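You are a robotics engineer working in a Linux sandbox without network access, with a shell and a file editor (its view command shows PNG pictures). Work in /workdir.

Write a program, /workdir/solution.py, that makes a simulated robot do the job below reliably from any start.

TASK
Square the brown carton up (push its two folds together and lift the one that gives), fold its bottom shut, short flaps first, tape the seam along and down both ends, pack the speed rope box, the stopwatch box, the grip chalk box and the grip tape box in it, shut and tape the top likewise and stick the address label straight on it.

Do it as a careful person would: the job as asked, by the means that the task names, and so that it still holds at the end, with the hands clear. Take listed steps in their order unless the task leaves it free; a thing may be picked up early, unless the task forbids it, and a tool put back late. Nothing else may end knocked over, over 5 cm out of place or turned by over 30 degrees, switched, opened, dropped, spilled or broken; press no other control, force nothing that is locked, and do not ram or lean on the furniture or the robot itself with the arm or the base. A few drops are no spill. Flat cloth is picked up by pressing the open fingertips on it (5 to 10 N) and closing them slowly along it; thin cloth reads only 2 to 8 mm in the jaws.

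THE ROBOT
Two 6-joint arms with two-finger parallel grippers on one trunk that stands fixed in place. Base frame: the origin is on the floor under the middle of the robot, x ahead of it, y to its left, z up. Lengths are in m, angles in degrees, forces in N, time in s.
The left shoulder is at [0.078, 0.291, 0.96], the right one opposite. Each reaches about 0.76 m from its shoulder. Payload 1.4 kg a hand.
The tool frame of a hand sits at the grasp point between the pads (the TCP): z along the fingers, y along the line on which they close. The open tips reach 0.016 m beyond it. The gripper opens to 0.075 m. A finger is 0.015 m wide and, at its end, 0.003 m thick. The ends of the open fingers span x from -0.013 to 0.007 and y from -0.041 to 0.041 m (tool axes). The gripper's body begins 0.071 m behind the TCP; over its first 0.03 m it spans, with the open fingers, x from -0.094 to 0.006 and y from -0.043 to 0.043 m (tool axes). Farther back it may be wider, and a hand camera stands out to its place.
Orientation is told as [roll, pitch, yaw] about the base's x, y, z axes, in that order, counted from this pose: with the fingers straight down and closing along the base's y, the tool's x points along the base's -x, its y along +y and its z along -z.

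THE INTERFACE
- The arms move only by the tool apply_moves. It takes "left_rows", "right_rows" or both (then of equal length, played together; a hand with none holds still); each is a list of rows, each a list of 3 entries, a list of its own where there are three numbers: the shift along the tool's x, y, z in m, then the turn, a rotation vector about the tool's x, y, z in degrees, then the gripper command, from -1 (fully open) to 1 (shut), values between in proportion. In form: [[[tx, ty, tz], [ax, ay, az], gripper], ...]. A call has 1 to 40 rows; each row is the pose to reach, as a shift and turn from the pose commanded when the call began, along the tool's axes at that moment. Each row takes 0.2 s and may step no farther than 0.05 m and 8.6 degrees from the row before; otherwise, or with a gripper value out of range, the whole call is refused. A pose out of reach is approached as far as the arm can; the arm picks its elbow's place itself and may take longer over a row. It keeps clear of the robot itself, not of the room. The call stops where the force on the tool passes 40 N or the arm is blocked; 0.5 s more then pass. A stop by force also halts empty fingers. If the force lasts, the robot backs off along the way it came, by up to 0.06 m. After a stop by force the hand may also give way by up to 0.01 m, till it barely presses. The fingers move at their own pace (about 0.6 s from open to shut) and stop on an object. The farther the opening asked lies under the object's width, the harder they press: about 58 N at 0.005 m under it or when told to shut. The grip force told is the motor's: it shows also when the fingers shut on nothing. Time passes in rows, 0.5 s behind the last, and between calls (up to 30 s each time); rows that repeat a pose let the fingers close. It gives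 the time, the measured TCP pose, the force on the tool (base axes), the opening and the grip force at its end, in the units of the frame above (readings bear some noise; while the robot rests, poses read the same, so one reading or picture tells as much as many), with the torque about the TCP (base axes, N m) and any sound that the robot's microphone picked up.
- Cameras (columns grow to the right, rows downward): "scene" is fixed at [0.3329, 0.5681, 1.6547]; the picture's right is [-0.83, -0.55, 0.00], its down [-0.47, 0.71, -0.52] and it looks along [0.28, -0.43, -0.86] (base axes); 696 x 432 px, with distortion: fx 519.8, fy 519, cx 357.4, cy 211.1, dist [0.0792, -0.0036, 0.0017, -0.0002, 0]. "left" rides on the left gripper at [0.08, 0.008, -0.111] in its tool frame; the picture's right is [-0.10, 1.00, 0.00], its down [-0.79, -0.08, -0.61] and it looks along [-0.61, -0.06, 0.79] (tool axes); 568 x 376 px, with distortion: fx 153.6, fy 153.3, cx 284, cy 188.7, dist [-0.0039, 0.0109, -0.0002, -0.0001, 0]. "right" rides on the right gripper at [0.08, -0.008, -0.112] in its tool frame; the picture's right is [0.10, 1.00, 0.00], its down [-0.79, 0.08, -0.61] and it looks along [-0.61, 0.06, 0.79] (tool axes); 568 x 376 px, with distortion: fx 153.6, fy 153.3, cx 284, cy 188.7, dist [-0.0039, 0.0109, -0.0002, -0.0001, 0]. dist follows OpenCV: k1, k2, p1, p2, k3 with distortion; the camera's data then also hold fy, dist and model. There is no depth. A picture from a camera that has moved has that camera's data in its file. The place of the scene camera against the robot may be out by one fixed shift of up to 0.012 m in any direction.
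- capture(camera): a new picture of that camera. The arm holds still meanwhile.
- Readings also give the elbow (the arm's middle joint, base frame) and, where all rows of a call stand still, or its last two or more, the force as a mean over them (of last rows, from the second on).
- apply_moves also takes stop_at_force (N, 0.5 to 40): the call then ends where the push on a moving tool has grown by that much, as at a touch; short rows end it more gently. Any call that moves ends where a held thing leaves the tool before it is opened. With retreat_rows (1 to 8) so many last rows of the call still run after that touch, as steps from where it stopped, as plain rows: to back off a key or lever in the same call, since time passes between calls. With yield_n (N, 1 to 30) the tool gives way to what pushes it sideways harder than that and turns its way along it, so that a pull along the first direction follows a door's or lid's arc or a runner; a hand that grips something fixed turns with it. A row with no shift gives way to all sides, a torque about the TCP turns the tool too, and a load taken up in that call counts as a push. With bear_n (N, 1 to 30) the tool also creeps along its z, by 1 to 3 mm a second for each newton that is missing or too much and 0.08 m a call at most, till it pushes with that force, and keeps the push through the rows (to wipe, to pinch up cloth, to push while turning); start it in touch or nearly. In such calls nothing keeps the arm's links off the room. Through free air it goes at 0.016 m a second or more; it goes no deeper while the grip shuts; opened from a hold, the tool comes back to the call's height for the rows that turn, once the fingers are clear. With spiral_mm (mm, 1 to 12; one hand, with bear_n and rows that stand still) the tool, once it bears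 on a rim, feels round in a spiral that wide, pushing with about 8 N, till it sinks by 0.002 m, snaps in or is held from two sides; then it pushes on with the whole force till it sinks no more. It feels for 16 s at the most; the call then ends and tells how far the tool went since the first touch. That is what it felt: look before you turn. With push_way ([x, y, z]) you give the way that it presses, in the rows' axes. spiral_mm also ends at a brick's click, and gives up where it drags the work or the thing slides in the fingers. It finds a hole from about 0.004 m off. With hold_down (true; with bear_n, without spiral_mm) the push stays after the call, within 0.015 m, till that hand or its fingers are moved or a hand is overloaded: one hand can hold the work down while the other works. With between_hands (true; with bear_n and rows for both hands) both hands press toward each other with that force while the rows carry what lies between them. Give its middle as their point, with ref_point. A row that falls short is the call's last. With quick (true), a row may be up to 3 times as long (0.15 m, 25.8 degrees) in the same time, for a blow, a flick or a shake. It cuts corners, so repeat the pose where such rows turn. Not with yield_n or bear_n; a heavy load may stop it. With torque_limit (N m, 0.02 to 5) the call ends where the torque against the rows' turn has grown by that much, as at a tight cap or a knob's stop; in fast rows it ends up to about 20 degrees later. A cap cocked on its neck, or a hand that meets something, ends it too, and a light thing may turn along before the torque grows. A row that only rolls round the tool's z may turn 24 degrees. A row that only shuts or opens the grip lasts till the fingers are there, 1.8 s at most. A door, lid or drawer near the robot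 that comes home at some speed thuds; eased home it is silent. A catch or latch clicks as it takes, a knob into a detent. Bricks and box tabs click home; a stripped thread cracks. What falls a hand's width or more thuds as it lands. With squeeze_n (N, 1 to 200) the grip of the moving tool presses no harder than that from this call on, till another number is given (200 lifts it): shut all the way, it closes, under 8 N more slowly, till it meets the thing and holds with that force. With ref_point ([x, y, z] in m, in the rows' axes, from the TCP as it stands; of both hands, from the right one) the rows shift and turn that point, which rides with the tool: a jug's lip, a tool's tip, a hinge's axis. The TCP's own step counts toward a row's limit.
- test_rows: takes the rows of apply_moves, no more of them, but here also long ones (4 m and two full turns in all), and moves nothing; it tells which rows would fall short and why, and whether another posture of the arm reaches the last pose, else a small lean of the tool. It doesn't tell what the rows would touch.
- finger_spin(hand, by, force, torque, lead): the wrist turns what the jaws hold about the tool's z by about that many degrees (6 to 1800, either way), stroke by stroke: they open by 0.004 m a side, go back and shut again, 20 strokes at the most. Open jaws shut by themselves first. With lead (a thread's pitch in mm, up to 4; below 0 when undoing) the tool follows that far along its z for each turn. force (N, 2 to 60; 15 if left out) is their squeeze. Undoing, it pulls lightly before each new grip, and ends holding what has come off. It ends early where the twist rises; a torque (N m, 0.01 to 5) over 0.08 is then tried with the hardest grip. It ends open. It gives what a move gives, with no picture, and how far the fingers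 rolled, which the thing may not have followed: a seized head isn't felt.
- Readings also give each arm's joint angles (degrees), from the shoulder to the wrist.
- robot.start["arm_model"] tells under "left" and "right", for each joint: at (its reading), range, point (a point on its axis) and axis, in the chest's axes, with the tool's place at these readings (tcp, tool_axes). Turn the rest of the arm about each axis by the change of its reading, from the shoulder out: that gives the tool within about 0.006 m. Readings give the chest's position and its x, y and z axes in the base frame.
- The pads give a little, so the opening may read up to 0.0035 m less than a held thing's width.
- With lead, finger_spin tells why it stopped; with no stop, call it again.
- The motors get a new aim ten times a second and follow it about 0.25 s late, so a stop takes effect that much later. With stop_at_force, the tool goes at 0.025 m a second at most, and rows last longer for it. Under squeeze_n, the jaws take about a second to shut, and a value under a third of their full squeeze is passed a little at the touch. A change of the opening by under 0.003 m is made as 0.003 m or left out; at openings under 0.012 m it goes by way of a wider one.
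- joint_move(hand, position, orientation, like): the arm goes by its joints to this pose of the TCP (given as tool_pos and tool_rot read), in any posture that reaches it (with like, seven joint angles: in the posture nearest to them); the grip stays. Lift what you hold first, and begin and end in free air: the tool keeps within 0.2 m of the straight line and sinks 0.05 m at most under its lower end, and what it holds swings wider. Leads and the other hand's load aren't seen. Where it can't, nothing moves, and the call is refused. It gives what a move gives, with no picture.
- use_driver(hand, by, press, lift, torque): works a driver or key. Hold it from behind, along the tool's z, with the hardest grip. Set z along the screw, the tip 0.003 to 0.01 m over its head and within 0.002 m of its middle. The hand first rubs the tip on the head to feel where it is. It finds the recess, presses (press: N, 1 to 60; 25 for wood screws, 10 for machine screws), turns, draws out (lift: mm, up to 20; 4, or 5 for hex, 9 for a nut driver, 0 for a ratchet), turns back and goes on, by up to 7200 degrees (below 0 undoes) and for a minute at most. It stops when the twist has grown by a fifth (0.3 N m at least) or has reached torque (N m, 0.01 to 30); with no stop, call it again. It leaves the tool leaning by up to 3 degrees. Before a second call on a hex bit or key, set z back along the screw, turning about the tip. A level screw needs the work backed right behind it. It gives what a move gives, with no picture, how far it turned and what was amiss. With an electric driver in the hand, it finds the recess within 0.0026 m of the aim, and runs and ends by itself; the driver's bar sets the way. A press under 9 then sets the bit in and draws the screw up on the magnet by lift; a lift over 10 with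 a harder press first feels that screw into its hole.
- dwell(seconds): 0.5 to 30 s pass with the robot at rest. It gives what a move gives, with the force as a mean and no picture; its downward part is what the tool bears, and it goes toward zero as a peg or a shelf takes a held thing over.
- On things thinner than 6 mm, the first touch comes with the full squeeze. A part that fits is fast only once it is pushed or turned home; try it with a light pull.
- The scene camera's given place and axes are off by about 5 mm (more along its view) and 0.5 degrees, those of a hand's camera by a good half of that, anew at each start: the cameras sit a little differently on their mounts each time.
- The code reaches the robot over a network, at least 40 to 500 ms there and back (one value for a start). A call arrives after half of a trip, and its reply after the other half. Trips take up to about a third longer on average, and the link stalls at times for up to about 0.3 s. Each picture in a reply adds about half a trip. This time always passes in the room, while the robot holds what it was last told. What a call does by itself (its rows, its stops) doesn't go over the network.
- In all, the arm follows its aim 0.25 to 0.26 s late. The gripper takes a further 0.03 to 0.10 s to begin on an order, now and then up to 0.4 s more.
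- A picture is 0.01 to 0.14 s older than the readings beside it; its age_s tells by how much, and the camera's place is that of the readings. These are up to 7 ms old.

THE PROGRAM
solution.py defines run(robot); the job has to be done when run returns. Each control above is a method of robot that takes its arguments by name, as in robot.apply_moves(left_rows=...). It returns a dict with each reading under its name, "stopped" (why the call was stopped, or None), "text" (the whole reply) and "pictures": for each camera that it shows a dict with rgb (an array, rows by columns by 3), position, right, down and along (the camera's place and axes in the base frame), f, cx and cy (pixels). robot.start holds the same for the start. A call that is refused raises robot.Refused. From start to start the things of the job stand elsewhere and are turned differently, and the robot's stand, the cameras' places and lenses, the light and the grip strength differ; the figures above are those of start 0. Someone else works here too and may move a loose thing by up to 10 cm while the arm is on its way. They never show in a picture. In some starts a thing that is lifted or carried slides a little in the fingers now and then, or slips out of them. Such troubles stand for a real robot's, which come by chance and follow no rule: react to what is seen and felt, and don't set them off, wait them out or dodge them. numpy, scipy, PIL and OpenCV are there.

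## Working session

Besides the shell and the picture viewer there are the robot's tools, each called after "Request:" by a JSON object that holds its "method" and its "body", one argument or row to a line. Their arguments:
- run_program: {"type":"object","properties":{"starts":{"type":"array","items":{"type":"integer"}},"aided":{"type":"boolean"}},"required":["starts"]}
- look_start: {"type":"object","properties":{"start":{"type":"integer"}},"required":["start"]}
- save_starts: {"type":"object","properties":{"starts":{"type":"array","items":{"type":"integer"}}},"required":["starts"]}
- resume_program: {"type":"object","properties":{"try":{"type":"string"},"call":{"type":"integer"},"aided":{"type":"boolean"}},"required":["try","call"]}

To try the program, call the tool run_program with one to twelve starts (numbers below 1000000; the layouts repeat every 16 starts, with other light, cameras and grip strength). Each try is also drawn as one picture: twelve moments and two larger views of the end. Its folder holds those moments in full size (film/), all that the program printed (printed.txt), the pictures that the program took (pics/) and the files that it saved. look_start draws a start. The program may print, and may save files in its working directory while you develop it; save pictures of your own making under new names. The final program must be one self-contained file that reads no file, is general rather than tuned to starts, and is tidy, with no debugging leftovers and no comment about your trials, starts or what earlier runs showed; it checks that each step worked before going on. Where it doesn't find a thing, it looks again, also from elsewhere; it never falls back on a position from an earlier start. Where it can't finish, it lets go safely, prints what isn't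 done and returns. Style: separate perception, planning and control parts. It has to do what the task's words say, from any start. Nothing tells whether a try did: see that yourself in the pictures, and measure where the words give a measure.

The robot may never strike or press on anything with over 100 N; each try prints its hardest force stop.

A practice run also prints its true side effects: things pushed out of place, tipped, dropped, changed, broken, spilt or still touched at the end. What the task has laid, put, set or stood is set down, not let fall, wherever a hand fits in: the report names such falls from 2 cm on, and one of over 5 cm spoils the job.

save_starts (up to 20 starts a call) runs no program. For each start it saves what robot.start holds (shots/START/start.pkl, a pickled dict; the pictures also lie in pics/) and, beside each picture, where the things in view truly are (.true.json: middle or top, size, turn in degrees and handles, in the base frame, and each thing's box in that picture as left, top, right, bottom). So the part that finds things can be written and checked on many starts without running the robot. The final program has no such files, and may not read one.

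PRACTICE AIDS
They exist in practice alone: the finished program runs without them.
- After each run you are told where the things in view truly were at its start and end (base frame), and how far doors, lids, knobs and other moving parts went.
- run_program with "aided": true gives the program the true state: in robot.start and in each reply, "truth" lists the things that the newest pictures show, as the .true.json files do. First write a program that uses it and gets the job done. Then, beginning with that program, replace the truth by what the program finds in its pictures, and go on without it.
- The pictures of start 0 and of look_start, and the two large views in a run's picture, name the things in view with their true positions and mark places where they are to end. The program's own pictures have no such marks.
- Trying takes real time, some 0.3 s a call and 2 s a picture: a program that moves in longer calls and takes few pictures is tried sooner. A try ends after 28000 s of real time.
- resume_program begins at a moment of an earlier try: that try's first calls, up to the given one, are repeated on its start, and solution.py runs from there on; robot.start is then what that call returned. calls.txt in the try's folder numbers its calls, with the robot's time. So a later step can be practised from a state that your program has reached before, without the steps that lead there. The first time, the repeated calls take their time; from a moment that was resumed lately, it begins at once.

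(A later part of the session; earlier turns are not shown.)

```bash
cd /workdir; ls; ls dev dev/src; wc -l dev/src/*
```

```text
dev
pics
runs
shots
solution.py
start0
v
dev:
__pycache__
an1.py
an10.py
an11.py
an12.py
an13.py
an14.py
an15.py
an16.py
an17.py
an18.py
an19.py
an2.py
an20.py
an21.py
an22.py
an23.py
an24.py
an25.py
an26.py
an27.py
an28.py
an29.py
an3.py
an30.py
an31.py
an32.py
an4.py
an5.py
an6.py
an7.py
an8.py
an9.py
an_bo.py
an_m.py
an_rt.py
b1.py
b10.py
b11.py
b12.py
b13.py
b14.py
b15.py
b16.py
b2.py
b3.py
b4.py
b5.py
b6.py
b7.py
b8.py
b9.py
c1.py
c2.py
cal
cb.py
de.py
dk.py
dk_old.py
dr.py
e1.py
e2.py
e20.py
e21.py
e22.py
e23.py
e3.py
e4.py
e5.py
ed.py
errs.py
f1.py
f2.py
f3.py
f4.py
f5.py
f6.py
f7.py
f8.py
f9.py
fl.py
g1.py
g2.py
g3.py
g4.py
g5.py
g6.py
g7.py
g8.py
h1.py
hist.py
hooks.py
ib.py
ih.py
ih2.py
kin0.py
kit.py
lk.py
lk2.py
m.sh
m1.out
m2.out
mock.out
mock.py
mp.py
mp2.py
p.sh
pb.py
probeS.pkl
px.py
px2.py
q.py
q2.py
r.sh
set1.txt
sh.py
src
src_old
sv.py
t.py
tr.sh
vs.py
why.py
x.py

dev/src:
00_geometry.py
05_models.py
08_seeing.py
10_calibration.py
12_tracking.py
20_gestures.py
25_planning.py
30_control.py
35_worker.py
40_skills.py
60_job.py
   255 dev/src/00_geometry.py
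   327 dev/src/05_models.py
   353 dev/src/08_seeing.py
   171 dev/src/10_calibration.py
   112 dev/src/12_tracking.py
   399 dev/src/20_gestures.py
   254 dev/src/25_planning.py
   252 dev/src/30_control.py
   323 dev/src/35_worker.py
   939 dev/src/40_skills.py
    21 dev/src/60_job.py
  3406 total
```

```bash
cd /workdir/dev; sed -n 1,220p src/40_skills.py
```

```text
# =====================================================================================
# The job: moving the carton about
# =====================================================================================

UPSIDE_DOWN, UPRIGHT = MAT + 0.124, MAT + 0.05
SHUT_FLAPS = dict.fromkeys(range(4), 90)
ASIDE = 0.061


def mat_front(worker):
    return worker.things["mat"].pose.p[0] - MAT_SIZE[0] / 2


def mat_right(worker):
    return worker.things["mat"].pose.p[1] - MAT_SIZE[1] / 2


def bring(worker, wish, needs, move, turns=(0,), content=0.8):
    """Moves the carton, by move(worker, goal), until it stands about as well for needs(carton) as it can."""
    planner = worker.planner
    if planner.merit("carton", worker.carton, needs) > content:
        return
    goal = planner.station("carton", wish, needs, turns)
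    best = planner.merit("carton", goal, needs)

    def there():
        distance, angle = worker.carton.pose.gap(goal.pose)
        return distance < 0.012 and angle < 3 or distance < 0.03 and angle < 7 and planner.merit("carton", worker.carton, needs) > best - 0.25

    try:
        worker.until(there, lambda: move(worker, goal), "move the carton", 5)
    except Failed:
        if planner.merit("carton", worker.carton, needs) < min(0, best - 0.5):
            raise


def glide_poses(worker, goal):
    """The carton's poses, closely spaced, on a free way to its goal."""
    path = [worker.carton.pose] + worker.planner.glide("carton", worker.carton, goal)
    return [a.blend(b, t) for a, b in zip(path, path[1:]) for t in np.linspace(0, 1, 2 + int(a.gap(b)[1] / 6))[1:]]


def drag_flat(worker, goal):
    """Slides the flat carton under two fingertips, through 30 degrees at the most."""
    hands, start = worker.hands, worker.carton.pose
    poses = [pose for pose in glide_poses(worker, goal) if start.gap(pose)[1] < 31]
    across = rz(wrap(start.yaw - poses[-1].yaw) / 2) @ Y
    spots = {hand: start.local(start.p + 0.003 * Z - 0.085 * side * across) for hand, side in SIDE.items()}

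    def pressing(pose, before=None):
        pulls = {hand: pose.at(spot) - (before or pose).at(spot) for hand, spot in spots.items()}
        return {hand: fingertip_on(hand, pose.at(spots[hand]), 2.2 * pull / (np.linalg.norm(pull) + 0.001) - 4 * Z)
                for hand, pull in pulls.items()}

    worker.go(**shifted(pressing(start), 0.09 * Z))
    worker.confirm("carton", *HANDS)
    hands.together(shifted(pressing(start), 0.01 * Z), pressing(start), speed=0.06, rest=2)
    for before, pose in zip([start] + poses, poses):
        hands.together(pressing(before.blend(pose, 0.1), before), pressing(pose, before), speed=0.05, rest=0)
    hands.together(pressing(poses[-1]), shifted(pressing(poses[-1]), FREE), shifted(pressing(poses[-1]), 0.09 * Z), speed=0.08)
    worker.look("carton", worker.carton.but(pose=poses[-1]), worker.carton)


def tow(worker, goal, holds, weight):
    """Draws the open carton by a flap, and takes some of its weight off the mat.

    Of the holds, each a hand and its pose_on(carton), it takes the first among those that get farthest."""
    hands, carton, way = worker.hands, worker.carton, glide_poses(worker, goal)

    def within_reach(hand, pose_on):
        def reached(pose):
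            return all(hands.arms[hand].reaches(pose_on(carton.but(pose=pose + rise * Z))) > -3 for rise in (0, 0.01))
        return list(itertools.takewhile(reached, [carton.pose] + way))[1:]

    hand, pose_on = max(holds, key=lambda hold: len(within_reach(*hold)))
    poses = within_reach(hand, pose_on)
    if not poses:
        raise Failed("no flap is within reach")
    if hand not in worker.pinching:
        worker.pinch(hand, pose_on(carton), 0.06 * Z, squeeze=50 if weight > Carton.WEIGHT else 30)
    worker.park(OTHER[hand])
    grasp, lift = carton.pose.inverse() @ hands.target(hand), 0.004 * Z * (weight > 0)
    hands.load[hand] = weight, grasp.local(FREE) * (weight <= Carton.WEIGHT)
    hands.move(hand, *[Way(pose @ grasp + lift, push=FREE) for pose in [carton.pose] + poses], speed=0.05, spin=20)
    hands.load[hand] = None
    hands.move(hand, poses[-1] @ grasp, rest=2)
    worker.things["carton"] = carton.but(pose=poses[-1])
    worker.unpinch(hand, 0.06 * Z)
    worker.look("carton", worker.carton, carton)


def tow_upright(worker, goal):
    tow(worker, goal, TOWING_HOLDS, 2 if worker.packed else Carton.WEIGHT)


def take_by_the_sides(worker, hold):
    """Brings both fingertips to the long walls; hold(force, gap) gives their waypoints."""
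    hands = worker.hands
    worker.go(**shifted(hold(0, 0.04), 0.05 * Z))
    hands.together(hold(0, 0.015), speed=0.08)
    hands.together(hold(0, 0), hold(9, 0), speed=0.04, rest=2)


def leave_the_sides(worker, hold):
    worker.hands.load.update(left=None, right=None)
    worker.hands.together(hold(9, 0), hold(5, 0), hold(0, 0), hold(0, 0.03), speed=0.035)
    worker.hands.together(shifted(hold(0, 0.05), 0.06 * Z))


def side_hold(carton, force=0.0, gap=0.0):
    return by_the_sides(carton, carton.pose.p, -45, force, gap, 34)


def slide_by_the_sides(worker, goal):
    """Shifts the shut carton between two fingertips."""
    carton, poses = worker.carton, glide_poses(worker, goal)
    weight = carton.WEIGHT + sum(box.WEIGHT for box in worker.packed.values())
    take_by_the_sides(worker, functools.partial(side_hold, carton))
    worker.hands.load.update(left=(weight / 2, TIP), right=(weight / 2, TIP))
    worker.hands.together(*[side_hold(carton.but(pose=pose + 0.005 * Z), 9) for pose in [carton.pose] + poses], speed=0.05, spin=20)
    worker.things["carton"] = goal
    leave_the_sides(worker, functools.partial(side_hold, goal))
    worker.look("carton", goal, carton)


# =====================================================================================
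# The job: moving the boxes about
# =====================================================================================

def box_at(worker, name, x, y, yaw):
    box = worker.things[name]
    return box.but(pose=Pose((x, y, MAT + box.size[2] / 2), rz(yaw)))


def drag_box(worker, name, spot):
    """Draws a box that cannot be gripped where it lies toward a spot, with a fingertip on its top."""
    hands, box, plan = worker.hands, worker.things[name], worker.planner.drag(name, spot)
    if not plan:
        raise Failed(f"the {name} is out of reach")
    hand, touch, goal = plan
    back, shift = 0.04 * Z - 0.04 * (box.pose @ touch).R[:, 2], goal.pose.p - box.pose.p
    worker.go(**{hand: Way(box.pose @ touch, SHUT) + back})
    touch = Way(worker.confirm(name, hand).pose @ touch, SHUT)
    hands.move(hand, touch + 0.01 * Z, touch.pushing(-4 * Z), speed=0.05, rest=2)
    hands.move(hand, Way(push=2.5 * unit(shift) - 4 * Z), touch.pose + shift, Way(push=FREE), speed=0.03)
    hands.move(hand, touch + (shift + 0.015 * Z), touch + (shift + back))
    worker.look(name, goal, box, hands=[hand])


def ferry(worker, name, spot):
    """Moves a box to this spot if one grasp will do for it, and else nearer."""
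    planner, box = worker.planner, worker.things[name]
    holds = planner.box_holds(name)
    if not holds:
        return drag_box(worker, name, spot)

    def needs(hand, grasp):
        return lambda there: ([there], [{hand: Way(there.pose @ grasp.pose, grasp.jaws)}])

    def nearer(hand):
        grasp = next(grasp for _, holder, grasp in holds if holder == hand)
        x, y, _ = box.pose.blend(spot.pose, min(1, 0.24 / (box.pose.gap(spot.pose)[0] + 0.001))).p
        return hand, grasp, planner.station(name, box_at(worker, name, x, y, box.pose.yaw), needs(hand, grasp), (0, -20, 20, -40, 40), 0.18)

    for _, hand, grasp in holds:
        goal = max((spot, spot.varied(0, 0, 180)), key=lambda there: planner.merit(name, there, needs(hand, grasp)))
        if abs(grasp.pose.R[1, 1]) > 0.999 and planner.merit(name, goal, needs(hand, grasp)) > 0.4:
            break
    else:
        hand, grasp, goal = min(map(nearer, sorted({hand for _, hand, _ in holds})), key=lambda move: move[2].pose.gap(spot.pose)[0])
    worker.pick(hand, name, grasp, box.size[1], 25)
    worker.carry(hand, goal, grasp.jaws)
    worker.look(name, hands=[hand], views=[worker.picture(hand)])


def shift_box(worker, name, spot, will_do, tries):
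    """Ferries a box toward spot() until will_do(box)."""
    def done():
        return name in worker.packed or worker.things[name] and will_do(worker.things[name])

    worker.until(done, lambda: worker.put_back(*worker.cargo) if worker.cargo else ferry(worker, name, spot()), f"move the {name}", tries)


def make_room(worker, wish, needs, turns):
    """Moves boxes to the left if they keep the carton from a good place, or would be hard to reach behind it."""
    planner, middle = worker.planner, worker.things["mat"].pose.p[1]

    def at_hand(box):
        return box.pose.p[1] > middle and (box.pose.p[1] > 0.05 or any(hold[1] == "left" for hold in planner.box_holds(box.name)))

    behind = [name for name in Box.KINDS if not at_hand(worker.things[name])]
    for names in [behind] + [behind + [name] for name in Box.KINDS if name not in behind] + [list(Box.KINDS)]:
        place = planner.without(*names).station("carton", wish, needs, turns)
        if planner.without(*names).merit("carton", place, needs) > 0.65:
            break
    room = planner.room_for(*needs(place))

    def aside(box):
        return [box], [{"left": Way(box.pose @ box_grasp(box, 0, 0.02, 0), WIDE, loose=True)}], room + (0, 0, 0, 0.01)

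    def spot(name):
        x, y, _ = worker.things[name].pose.p
        wish = box_at(worker, name, np.clip(x, 0.36, 0.52), max(y + 0.08, middle + 0.3), 0)
        return planner.station(name, wish, aside, (0, 30, -30, 60, -60, 90), 0.18)

    def will_do(box):
        return at_hand(box) and clearance(room, Blocks(box.hull())) > 0.01

    for name in names:
        with contextlib.suppress(Failed):
            shift_box(worker, name, functools.partial(spot, name), will_do, 5)
        if worker.cargo:
            worker.put_back(*worker.cargo)


# =====================================================================================
# The job: squaring the carton up and standing it on its head
# =====================================================================================
```

```bash
cd /workdir/dev; sed -n 220,575p src/40_skills.py
```

```text
# =====================================================================================

def squaring_needs(carton):
    tube = carton.sheared(80, 3)
    first, second = Squaring(carton), Squaring(tube)
    return [carton, carton.sheared(130, 3)], [first.around(True), first.raising(75), second.raising(95), {"right": second.overbending(135)},
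                                              {"right": Erecting(tube, tube).approach()[0]}]


def take_by_the_folds(worker):
    hands = worker.hands
    worker.go(**shifted(Squaring(worker.carton).around(), 0.12 * Z))
    carton = worker.confirm("carton", *HANDS)
    squaring = Squaring(carton)
    hands.together(shifted(squaring.around(), 0.015 * Z))
    hands.settle(*HANDS)
    hands.together(shifted(squaring.around(), -0.002 * Z), squaring.around(pressed=True), speed=0.03, rest=2)
    squaring = Squaring(carton.but(pose=carton.pose - (0.007 + hands.lag("left") @ squaring.along) * squaring.along))
    hands.move("right", Way(push=-Z), squaring.fold(squaring.start, -Z), speed=0.03, rest=2)
    return squaring


def lead_fold(hands, squaring, start, goal, force=4.0, rest=1):
    shears = np.linspace(start, goal, 2 + int(abs(goal - start) / 4))[1:]
    hands.together(*[squaring.raising(shear, force) for shear in shears], speed=0.04, rest=rest)
    if np.linalg.norm(hands.lag("right")) > 0.028:
        raise Failed("the fingers slipped off the folds")


def leave_the_fold(hands, squaring, start, goal):
    hands.move("right", *[squaring.fold(shear, gap=0.003) for shear in np.linspace(start, goal, 10)[1:]], speed=0.04)
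    hands.move("right", Way(hands.target("right"), 0.045) + (0.02 * squaring.along + 0.03 * Z))


def break_open(worker):
    """While the carton only tilts and does not open, the fingertips stay as far apart as they were."""
    hands, squaring = worker.hands, take_by_the_folds(worker)
    lead, flat = functools.partial(lead_fold, hands, squaring), squaring.FLAT

    def span():
        return np.linalg.norm(hands.pose("left").at(TIP) - hands.pose("right").at(TIP))

    hands.together(*[squaring.raising(flat, force) for force in np.arange(2, 9, 0.5)], speed=0.04)
    for force in (15, 21, 27):
        lead(flat, flat, 9)
        squaring.floor -= (hands.lag("left") + hands.lag("right")) @ squaring.along / 2 * squaring.along
        lead(flat, flat, 9)
        wide = span()
        lead(flat, 10, 9)
        lead(10, 10, force, rest=3)
        lead(10, 38, force)
        if span() < wide - 0.01:
            lead(38, 78)
            leave_the_fold(hands, squaring, 78, 35)
            break
        lead(38, flat, 8)
    else:
        lead(flat, flat, 0)
    hands.move("left", Way(push=FREE), squaring.stop(0.03) + 0.05 * Z)
    worker.look("carton", *worker.carton.sheared(30, 3).likely_upsets())


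def overbend_folds(worker):
    """The creases keep more than half of their greatest bend."""
    hands, squaring = worker.hands, take_by_the_folds(worker)
    for start, goal in itertools.pairwise(np.linspace(squaring.start, 95, 3)):
        lead_fold(hands, squaring, start, goal)
    hands.move("right", squaring.overbending(100), speed=0.04, rest=3)
    hands.move("left", Way(push=FREE), squaring.stop(0.06) + 0.07 * Z, squaring.stop(0.16) + 0.18 * Z)
    hands.move("right", *[squaring.overbending(shear) for shear in np.linspace(100, 136, 8)[1:]], speed=0.04, rest=6)
    leave_the_fold(hands, squaring, 136, 88)
    worker.look("carton", *worker.carton.sheared(80, 3).likely_upsets())


def creasing_needs(lying, standing):
    erecting = Erecting(lying, standing)
    moments = [{"right": way} for way in erecting.ways()[2::2]]
    for hand, side in SIDE.items():
        holder = Way(side_pinch(standing, OTHER[hand], 2 + side), SHUT)
        moments += [{hand: short_flap_push(standing, hand, aside).way(angle, 0, *off), OTHER[hand]: holder}
                    for aside, angle, *off in ((0, 0, 0.06, 0.04), (ASIDE, 5), (ASIDE, 45), (0, 60), (0, 140))]
    return [standing, erecting.tilted(33, 1, 0)], moments


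def stand_on_its_head(worker):
    hands, lying = worker.hands, worker.carton
    wish = Carton(Pose((max(0.455, mat_front(worker) + 0.075), -0.06, UPSIDE_DOWN), rz(-90)), lying.shear)
    standing = worker.planner.station("carton", wish, functools.partial(creasing_needs, lying), (0, -8, 8, 16))
    erecting = Erecting(lying, standing)
    worker.park("left")
    worker.go(right=erecting.approach()[0])
    hands.move("right", *erecting.approach()[1:], speed=0.05, rest=2)
    worker.close_on_flap("right", 8, 0.045)
    hands.load["right"] = 0.7, FREE
    hands.move("right", *erecting.ways()[:2], speed=0.06)
    worker.close_on_flap("right", 20, 0.03)
    hands.move("right", *erecting.ways()[2:], speed=0.08, rest=2)
    hands.load["right"] = None
    hands.move("right", Way(), rest=2)
    worker.look("carton", standing, lying)


def square_up(worker):
    flat, turns = worker.carton, (0, -10, 10, -20, 20)
    wish = flat.varied(0, 0, wrap(-90 - flat.pose.yaw) * 0.7)
    make_room(worker, wish, squaring_needs, turns)

    def act():
        if worker.carton.shear < 15:
            bring(worker, wish, squaring_needs, drag_flat, turns, 0.6)
            break_open(worker)
        else:
            (overbend_folds if worker.carton.shear < 66 else stand_on_its_head)(worker)

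    worker.until(lambda: worker.carton.stands(), act, "square the carton up", 14)


# =====================================================================================
# The job: folding the flaps
# =====================================================================================

def look_at_flaps(worker, expected):
    """Looks at the carton, whose flaps should now stand at these angles, or else about where they were."""
    carton = worker.carton
    ranges = {wall: (min(angle, carton.upper[wall]) - 10, min(90, max(angle, carton.upper[wall]) + 20)) for wall, angle in expected.items()}
    return worker.look("carton", carton.folded(expected), carton, flaps=ranges)


def swing(hands, pushes, start, goal, holder=None, most=0.5):
    """Turns flaps step by step, pushing the harder the more they lag, and returns how far they went.

    A hand that holds the carton pushes back."""
    sign, angles, moments = np.sign(goal - start), dict.fromkeys(pushes, start), dict.fromkeys(pushes, 0.15)
    holding = hands.push[holder][:3] if holder else None
    for _ in range(int(abs(goal - start) / 10) + 8):
        pace = min(sign * goal, sign * np.mean(list(angles.values())) + 14)
        ahead = {hand: sign * min(pace, sign * angle + 14) for hand, angle in angles.items()}
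        ways = {hand: push.way(ahead[hand], moments[hand]) for hand, push in pushes.items()}
        if holder:
            ways[holder] = Way(push=holding - ways[OTHER[holder]].push * (1, 1, 0))
        hands.together(ways, speed=0.04)
        for hand, push in pushes.items():
            angles[hand] = push.angle(hands.pose(hand), ahead[hand])
            moments[hand] = np.clip(moments[hand] + 0.008 * sign * (ahead[hand] - angles[hand]), 0.1, most)
        if all(sign * (goal - angle) < 5 for angle in angles.values()) or max(np.linalg.norm(hands.lag(hand)) for hand in pushes) > 0.03:
            break
    return angles


def crease_short_flap(worker, hand):
    """One hand holds the open tube by a long flap; the other overbends a short flap, so that it stays about shut.

    Until a short flap stands between the long ones, a push at its middle would shear the tube: it begins next to the held wall."""
    hands, holder, wall, held = worker.hands, OTHER[hand], 1 - SIDE[hand], 2 + SIDE[hand]
    if holder not in worker.pinching:
        worker.pinch(holder, side_pinch(worker.carton, holder, held), 0.06 * Z, WIDE, 20)
        hands.move(holder, Way(push=-2 * Z))
    if hand in worker.pinching:
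        worker.unpinch(hand, 0.06 * Z - 0.02 * SIDE[hand] * Y, (0.015, 0.03, 0.045, 0.06))
        worker.look("carton")
    carton = worker.carton
    square, start, aside = carton.sheared(90, held), carton.upper[wall], max(carton.upper[::2]) < 25
    push = short_flap_push(square, hand)
    first = short_flap_push(carton.sheared(85, held), hand, ASIDE) if aside else push

    def ease_off(path, *angles):
        hands.together(*[{hand: path.way(angle), holder: Way(push=-2 * Z)} for angle in angles], speed=0.05)

    worker.go(**{hand: first.way(start, gap=0.06, beyond=0.04 * (start < 30))})
    hands.move(hand, first.way(start, gap=0.018), speed=0.06)
    hands.settle(hand)
    if aside:
        if swing(hands, {hand: first}, start, 50, holder, 0.4)[hand] < 33:
            ease_off(first, start)
            hands.move(hand, first.way(start, gap=0.04))
            return let_tube_relax(worker, holder)
        start = 26
        ease_off(first, 35, start)
        hands.move(hand, first.way(start, gap=0.012), push.way(start, gap=0.012), speed=0.06, rest=2)
    swing(hands, {hand: push}, start, 140, holder)
    ease_off(push, 110, 90, 75)
    hands.move(hand, push.way(70, gap=0.06))
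    worker.things["carton"] = square
    look_at_flaps(worker, {wall: 80})


def let_tube_relax(worker, holder):
    """Lifted off the mat, a tube that has been sheared too far springs back."""
    hands, carton = worker.hands, worker.carton
    hands.move(holder, Way(hands.target(holder)) + 0.02 * Z, Way(hands.target(holder), push=-2 * Z), speed=0.05, rest=2)
    worker.look("carton", *[carton.sheared(shear, 2 - SIDE[holder]) for shear in (80, 90, 100)], flaps={0: (0, 20), 2: (0, 20)})


def press_top_short_flaps(worker):
    """The hands fold the short flaps against each other; on one that is folded already, a hand holds the carton in place."""
    hands, pushes = worker.hands, top_short_flap_pushes(worker.carton)
    starts = {hand: worker.carton.upper[1 - SIDE[hand]] for hand in HANDS}
    holder = next((hand for hand in HANDS if starts[hand] > 45), None)
    worker.go(**{hand: push.way(starts[hand], gap=0.025) + 0.06 * Z for hand, push in pushes.items()})
    hands.together({hand: push.way(starts[hand], gap=0.012) for hand, push in pushes.items()}, speed=0.06, rest=2)
    hands.settle(*HANDS, within=0.004)
    if holder:
        hands.move(holder, pushes[holder].way(80, 0.15), pushes[holder].way(105, 0.3), speed=0.04)
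    swing(hands, {hand: push for hand, push in pushes.items() if hand != holder}, min(starts.values()), 128, holder)
    hands.together(*[flaps_pushed(pushes, angle) for angle in (105, 85, 70)], speed=0.05)
    hands.together(flaps_pushed(pushes, 65, gap=0.05))
    look_at_flaps(worker, {0: 74, 2: 74})


def turned_flap(carton, wall, angle):
    pose = end_pinch(carton, wall, angle)
    return Way(pose, push=-4 * Z * (angle > 0), at=pose.local(carton.pose.at(-0.075, 0, 0.05)))


def end_pinching(carton, wall):
    """The left hand's pose at the end of a long flap as it stands, and from where it comes."""
    angle = carton.upper[wall]
    return end_pinch(carton, wall, angle), 0.045 * carton.hinge(wall).R @ rx(-angle) @ Z - 0.03 * carton.pose.R[:, 0] * (angle > -30)


def turn_long_flap(worker, wall, bend):
    """The left hand turns a long flap over the short ones and keeps hold of it; for the first, the right hand holds these down."""
    hands, carton, start = worker.hands, worker.carton, worker.carton.upper[wall]
    worker.pinch("left", *end_pinching(carton, wall))
    if start < -10:
        hands.move("left", *[turned_flap(carton, wall, angle) for angle in np.linspace(start, 0, 6)[1:]], spin=20, rest=2)
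    if wall == 1:
        worker.things["carton"] = carton.folded({wall: max(start, 0)})
        worker.go(right=presser(carton) + 0.1 * Z)
        hands.move("right", presser(carton) + 0.03 * Z, presser(carton).pushing(-3 * Z), speed=0.06, rest=3)
    for angles in ((5, 10, 20), (30, 40), (50, 56, bend)):
        hands.move("left", *[turned_flap(carton, wall, max(angle, start)) for angle in angles], spin=20, rest=3)
    if wall == 1:
        hands.move("right", presser(carton) + (0.02 * Z - 0.01 * carton.pose.R[:, 1]), presser(carton) + 0.08 * Z, speed=0.08)
    worker.things["carton"] = carton.folded({wall: bend})


def crease_long_flap(worker, wall):
    """Let go, a long flap springs back by half of its greatest bend."""
    hands, carton = worker.hands, worker.carton
    turn_long_flap(worker, wall, 68)
    if wall == 1:
        hands.move("right", presser(carton) + (0.1 * Z - 0.15 * carton.pose.R[:, 1]), speed=0.08)
    hands.move("left", turned_flap(carton, wall, 38).pushing(FREE), spin=25, rest=2)
    worker.unpinch("left", 0.02 * Z - 0.055 * carton.pose.R[:, 0], (0.012, 0.025))
    worker.things["carton"] = carton
    look_at_flaps(worker, {wall: 34, 0: 86, 2: 86})


def crease_spread_flap(worker):
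    """A flap that has been spread springs back so far that it has to be shut all the way, to keep the short flaps down.

    The right fingertip takes it over from the left hand."""
    hands, carton, push = worker.hands, worker.carton, covering_push(worker.carton)
    turn_long_flap(worker, 1, 60)
    hands.move("right", push.way(57, gap=0.03), push.way(57), push.way(57, 0.18), speed=0.06, rest=2)
    worker.unpinch("left", off_the_end(carton, hands.target("left")), (0.012,))
    hands.move("right", push.way(70, 0.3), push.way(80, 0.35), push.way(92, 0.48), speed=0.04, rest=2)
    hands.move("right", push.way(70, 0.1), push.way(50), push.way(30), push.way(30, gap=0.02, beyond=0.04), speed=0.05)
    worker.things["carton"] = carton
    look_at_flaps(worker, {1: 28, 0: 84, 2: 84})


def flap_shutting(carton, hand):
    """A fingertip's way from above to a creased long flap, and on with it until it is shut."""
    push, start = long_flap_pushes(carton)[hand], min(carton.upper[2 + SIDE[hand]], 70) - 3
    shutting = [push.way(start + share * (92 - start), 0.5 * share) for share in np.linspace(0.1, 1, 6)]
    return [push.way(start, gap=0.015) + 0.04 * Z, push.way(start, gap=0.012)] + shutting


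def flap_scooping(carton):
    """The right fingertip's way in under the last flap."""
    push, angle = long_flap_pushes(carton)["right"], carton.upper[3]
    return [push.way(angle - 38, beyond=0.04), push.way(angle - 38), push.way(angle - 15)]


def crease_last_flap(worker):
    """The right fingertip brings the last flap up and over, while the left one presses the first flap shut and so holds the carton."""
    hands, carton, pushes = worker.hands, worker.carton, long_flap_pushes(worker.carton)
    (above, before, touching, *shutting), (outside, under, at) = flap_shutting(carton, "left"), flap_scooping(carton)
    worker.go(left=above, right=outside)
    hands.together({"left": before, "right": under}, {"left": touching, "right": at}, speed=0.05)
    swing(hands, {"right": pushes["right"]}, min(carton.upper[3] - 15, -20), -5, most=0.25)
    hands.move("left", *shutting, speed=0.04, rest=2)
    if swing(hands, {"right": pushes["right"]}, -5, 88, "left", 0.45)["right"] < 65:
        raise Failed("the flap did not go down")
    hands.together(flaps_pushed(pushes, 92, 0.48), speed=0.04, rest=3)
    hands.together(flaps_pushed(pushes, 70, 0.1), flaps_pushed(pushes, 50), flaps_pushed(pushes, 30), speed=0.05)
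    hands.together(shifted(flaps_pushed(pushes, 28, gap=0.03), 0.02 * Z))
    look_at_flaps(worker, {1: 37, 3: 31})


def press_long_flaps(worker):
    hands, pushes = worker.hands, long_flap_pushes(worker.carton)
    start = min(worker.carton.upper[1::2]) - 3
    worker.go(**shifted(flaps_pushed(pushes, start, gap=0.015), 0.04 * Z))
    hands.together(flaps_pushed(pushes, start, gap=0.012), speed=0.06, rest=2)
    for angle, moment in ((start + 7, 0.1), (max(45, start + 15), 0.25), (60, 0.32), (75, 0.33), (92, 0.4)):
        hands.together(flaps_pushed(pushes, angle, moment), speed=0.04)
    hands.together(flaps_pushed(pushes, 70), flaps_pushed(pushes, 50), speed=0.05)
    hands.together(shifted(flaps_pushed(pushes, 45, gap=0.03), 0.02 * Z))
    look_at_flaps(worker, {1: 48, 3: 48})


def taping_needs(carton):
    taping = Taping(carton, GUN_TAPING_GRASP)
    first, second = [Taping.APPROACH[1], Taping.FIRST_HALF[-1]], [Taping.SECOND_HALF[1], Taping.LAST_WALL[-1], Taping.CUT[-1]]
    guns = [Gun(taping.way(*row).pose @ GUN_TAPING_GRASP.inverse()) for row in Taping.APPROACH + Taping.leaving(62)[:1]]
    return [carton] + guns, taping.moments(second, steadying(carton)) + taping.moments(first, astride(carton, 90))


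def sealing_needs(carton, bend):
    shapes, moments = taping_needs(carton)
    moments += [{"left": Way(end_pinch(carton, 1, angle), SHUT), "right": presser(carton)} for angle in (0, bend)]
    return shapes, moments + [flaps_pushed(long_flap_pushes(carton), angle) for angle in (28, 92)]


def sealing_place(worker):
    return worker.carton.put(max(0.487, mat_front(worker) + 0.09), -0.065, -31)


def fold_bottom(worker):
    for hand, side in SIDE.items():
        worker.until(lambda: worker.carton.upper[1 - side] > 62, lambda: crease_short_flap(worker, hand), "fold a short flap", 5)

    def pose_on(carton):
        return side_pinch(carton, "left", 3)

    def needs(carton):
        shapes, moments = sealing_needs(carton, 68)
        return shapes, moments + [{"left": Way(pose, SHUT)} for pose in (end_pinch(carton, 3, 0), end_pinch(carton, 3, 68), pose_on(carton))]

    bring(worker, sealing_place(worker), needs, functools.partial(tow, holds=[("left", pose_on)], weight=0), (0, -5, 5, -10, 10), 1)
    for wall in (1, 3):
        worker.until(lambda: worker.carton.upper[wall] > 18, lambda: crease_long_flap(worker, wall), "fold a long flap")
    worker.until(lambda: min(worker.carton.upper[1::2]) > 41, lambda: press_long_flaps(worker), "press the long flaps down")


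def top_folding_needs(carton):
    shapes, moments = sealing_needs(carton, 60)
    short, (spread, back), turned = top_short_flap_pushes(carton), end_pinching(carton, 1), end_pinch(carton, 1, 60)
    moments += [flaps_pushed(short, 0, gap=0.012), flaps_pushed(short, 128), {"left": Way(spread, SHUT)}, {"left": Way(spread, 0.05) + back}]
    moments += [{"left": Way(turned) + shift, "right": covering_push(carton).way(57)} for shift in (FREE, off_the_end(carton, turned))]
    moments += [{"left": astride(carton, 25, True), "right": long_flap_pushes(carton)["right"].way(90)}]
    return shapes, moments + [{"right": way} for way in flap_scooping(carton)[:2] + [Way(towing_pinch(carton), SHUT)]]


def fold_top(worker):
    bring(worker, sealing_place(worker), top_folding_needs, tow_upright, (0, -5, 5, -10, 10), 1)
    worker.until(lambda: min(worker.carton.upper[::2]) > 50, lambda: press_top_short_flaps(worker), "fold the short flaps")
    worker.until(lambda: worker.carton.upper[1] > 18, lambda: crease_spread_flap(worker), "fold a long flap")
    worker.until(lambda: worker.carton.upper[3] > 18, lambda: crease_last_flap(worker), "fold the last flap")


# =====================================================================================
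# The job: taping
```

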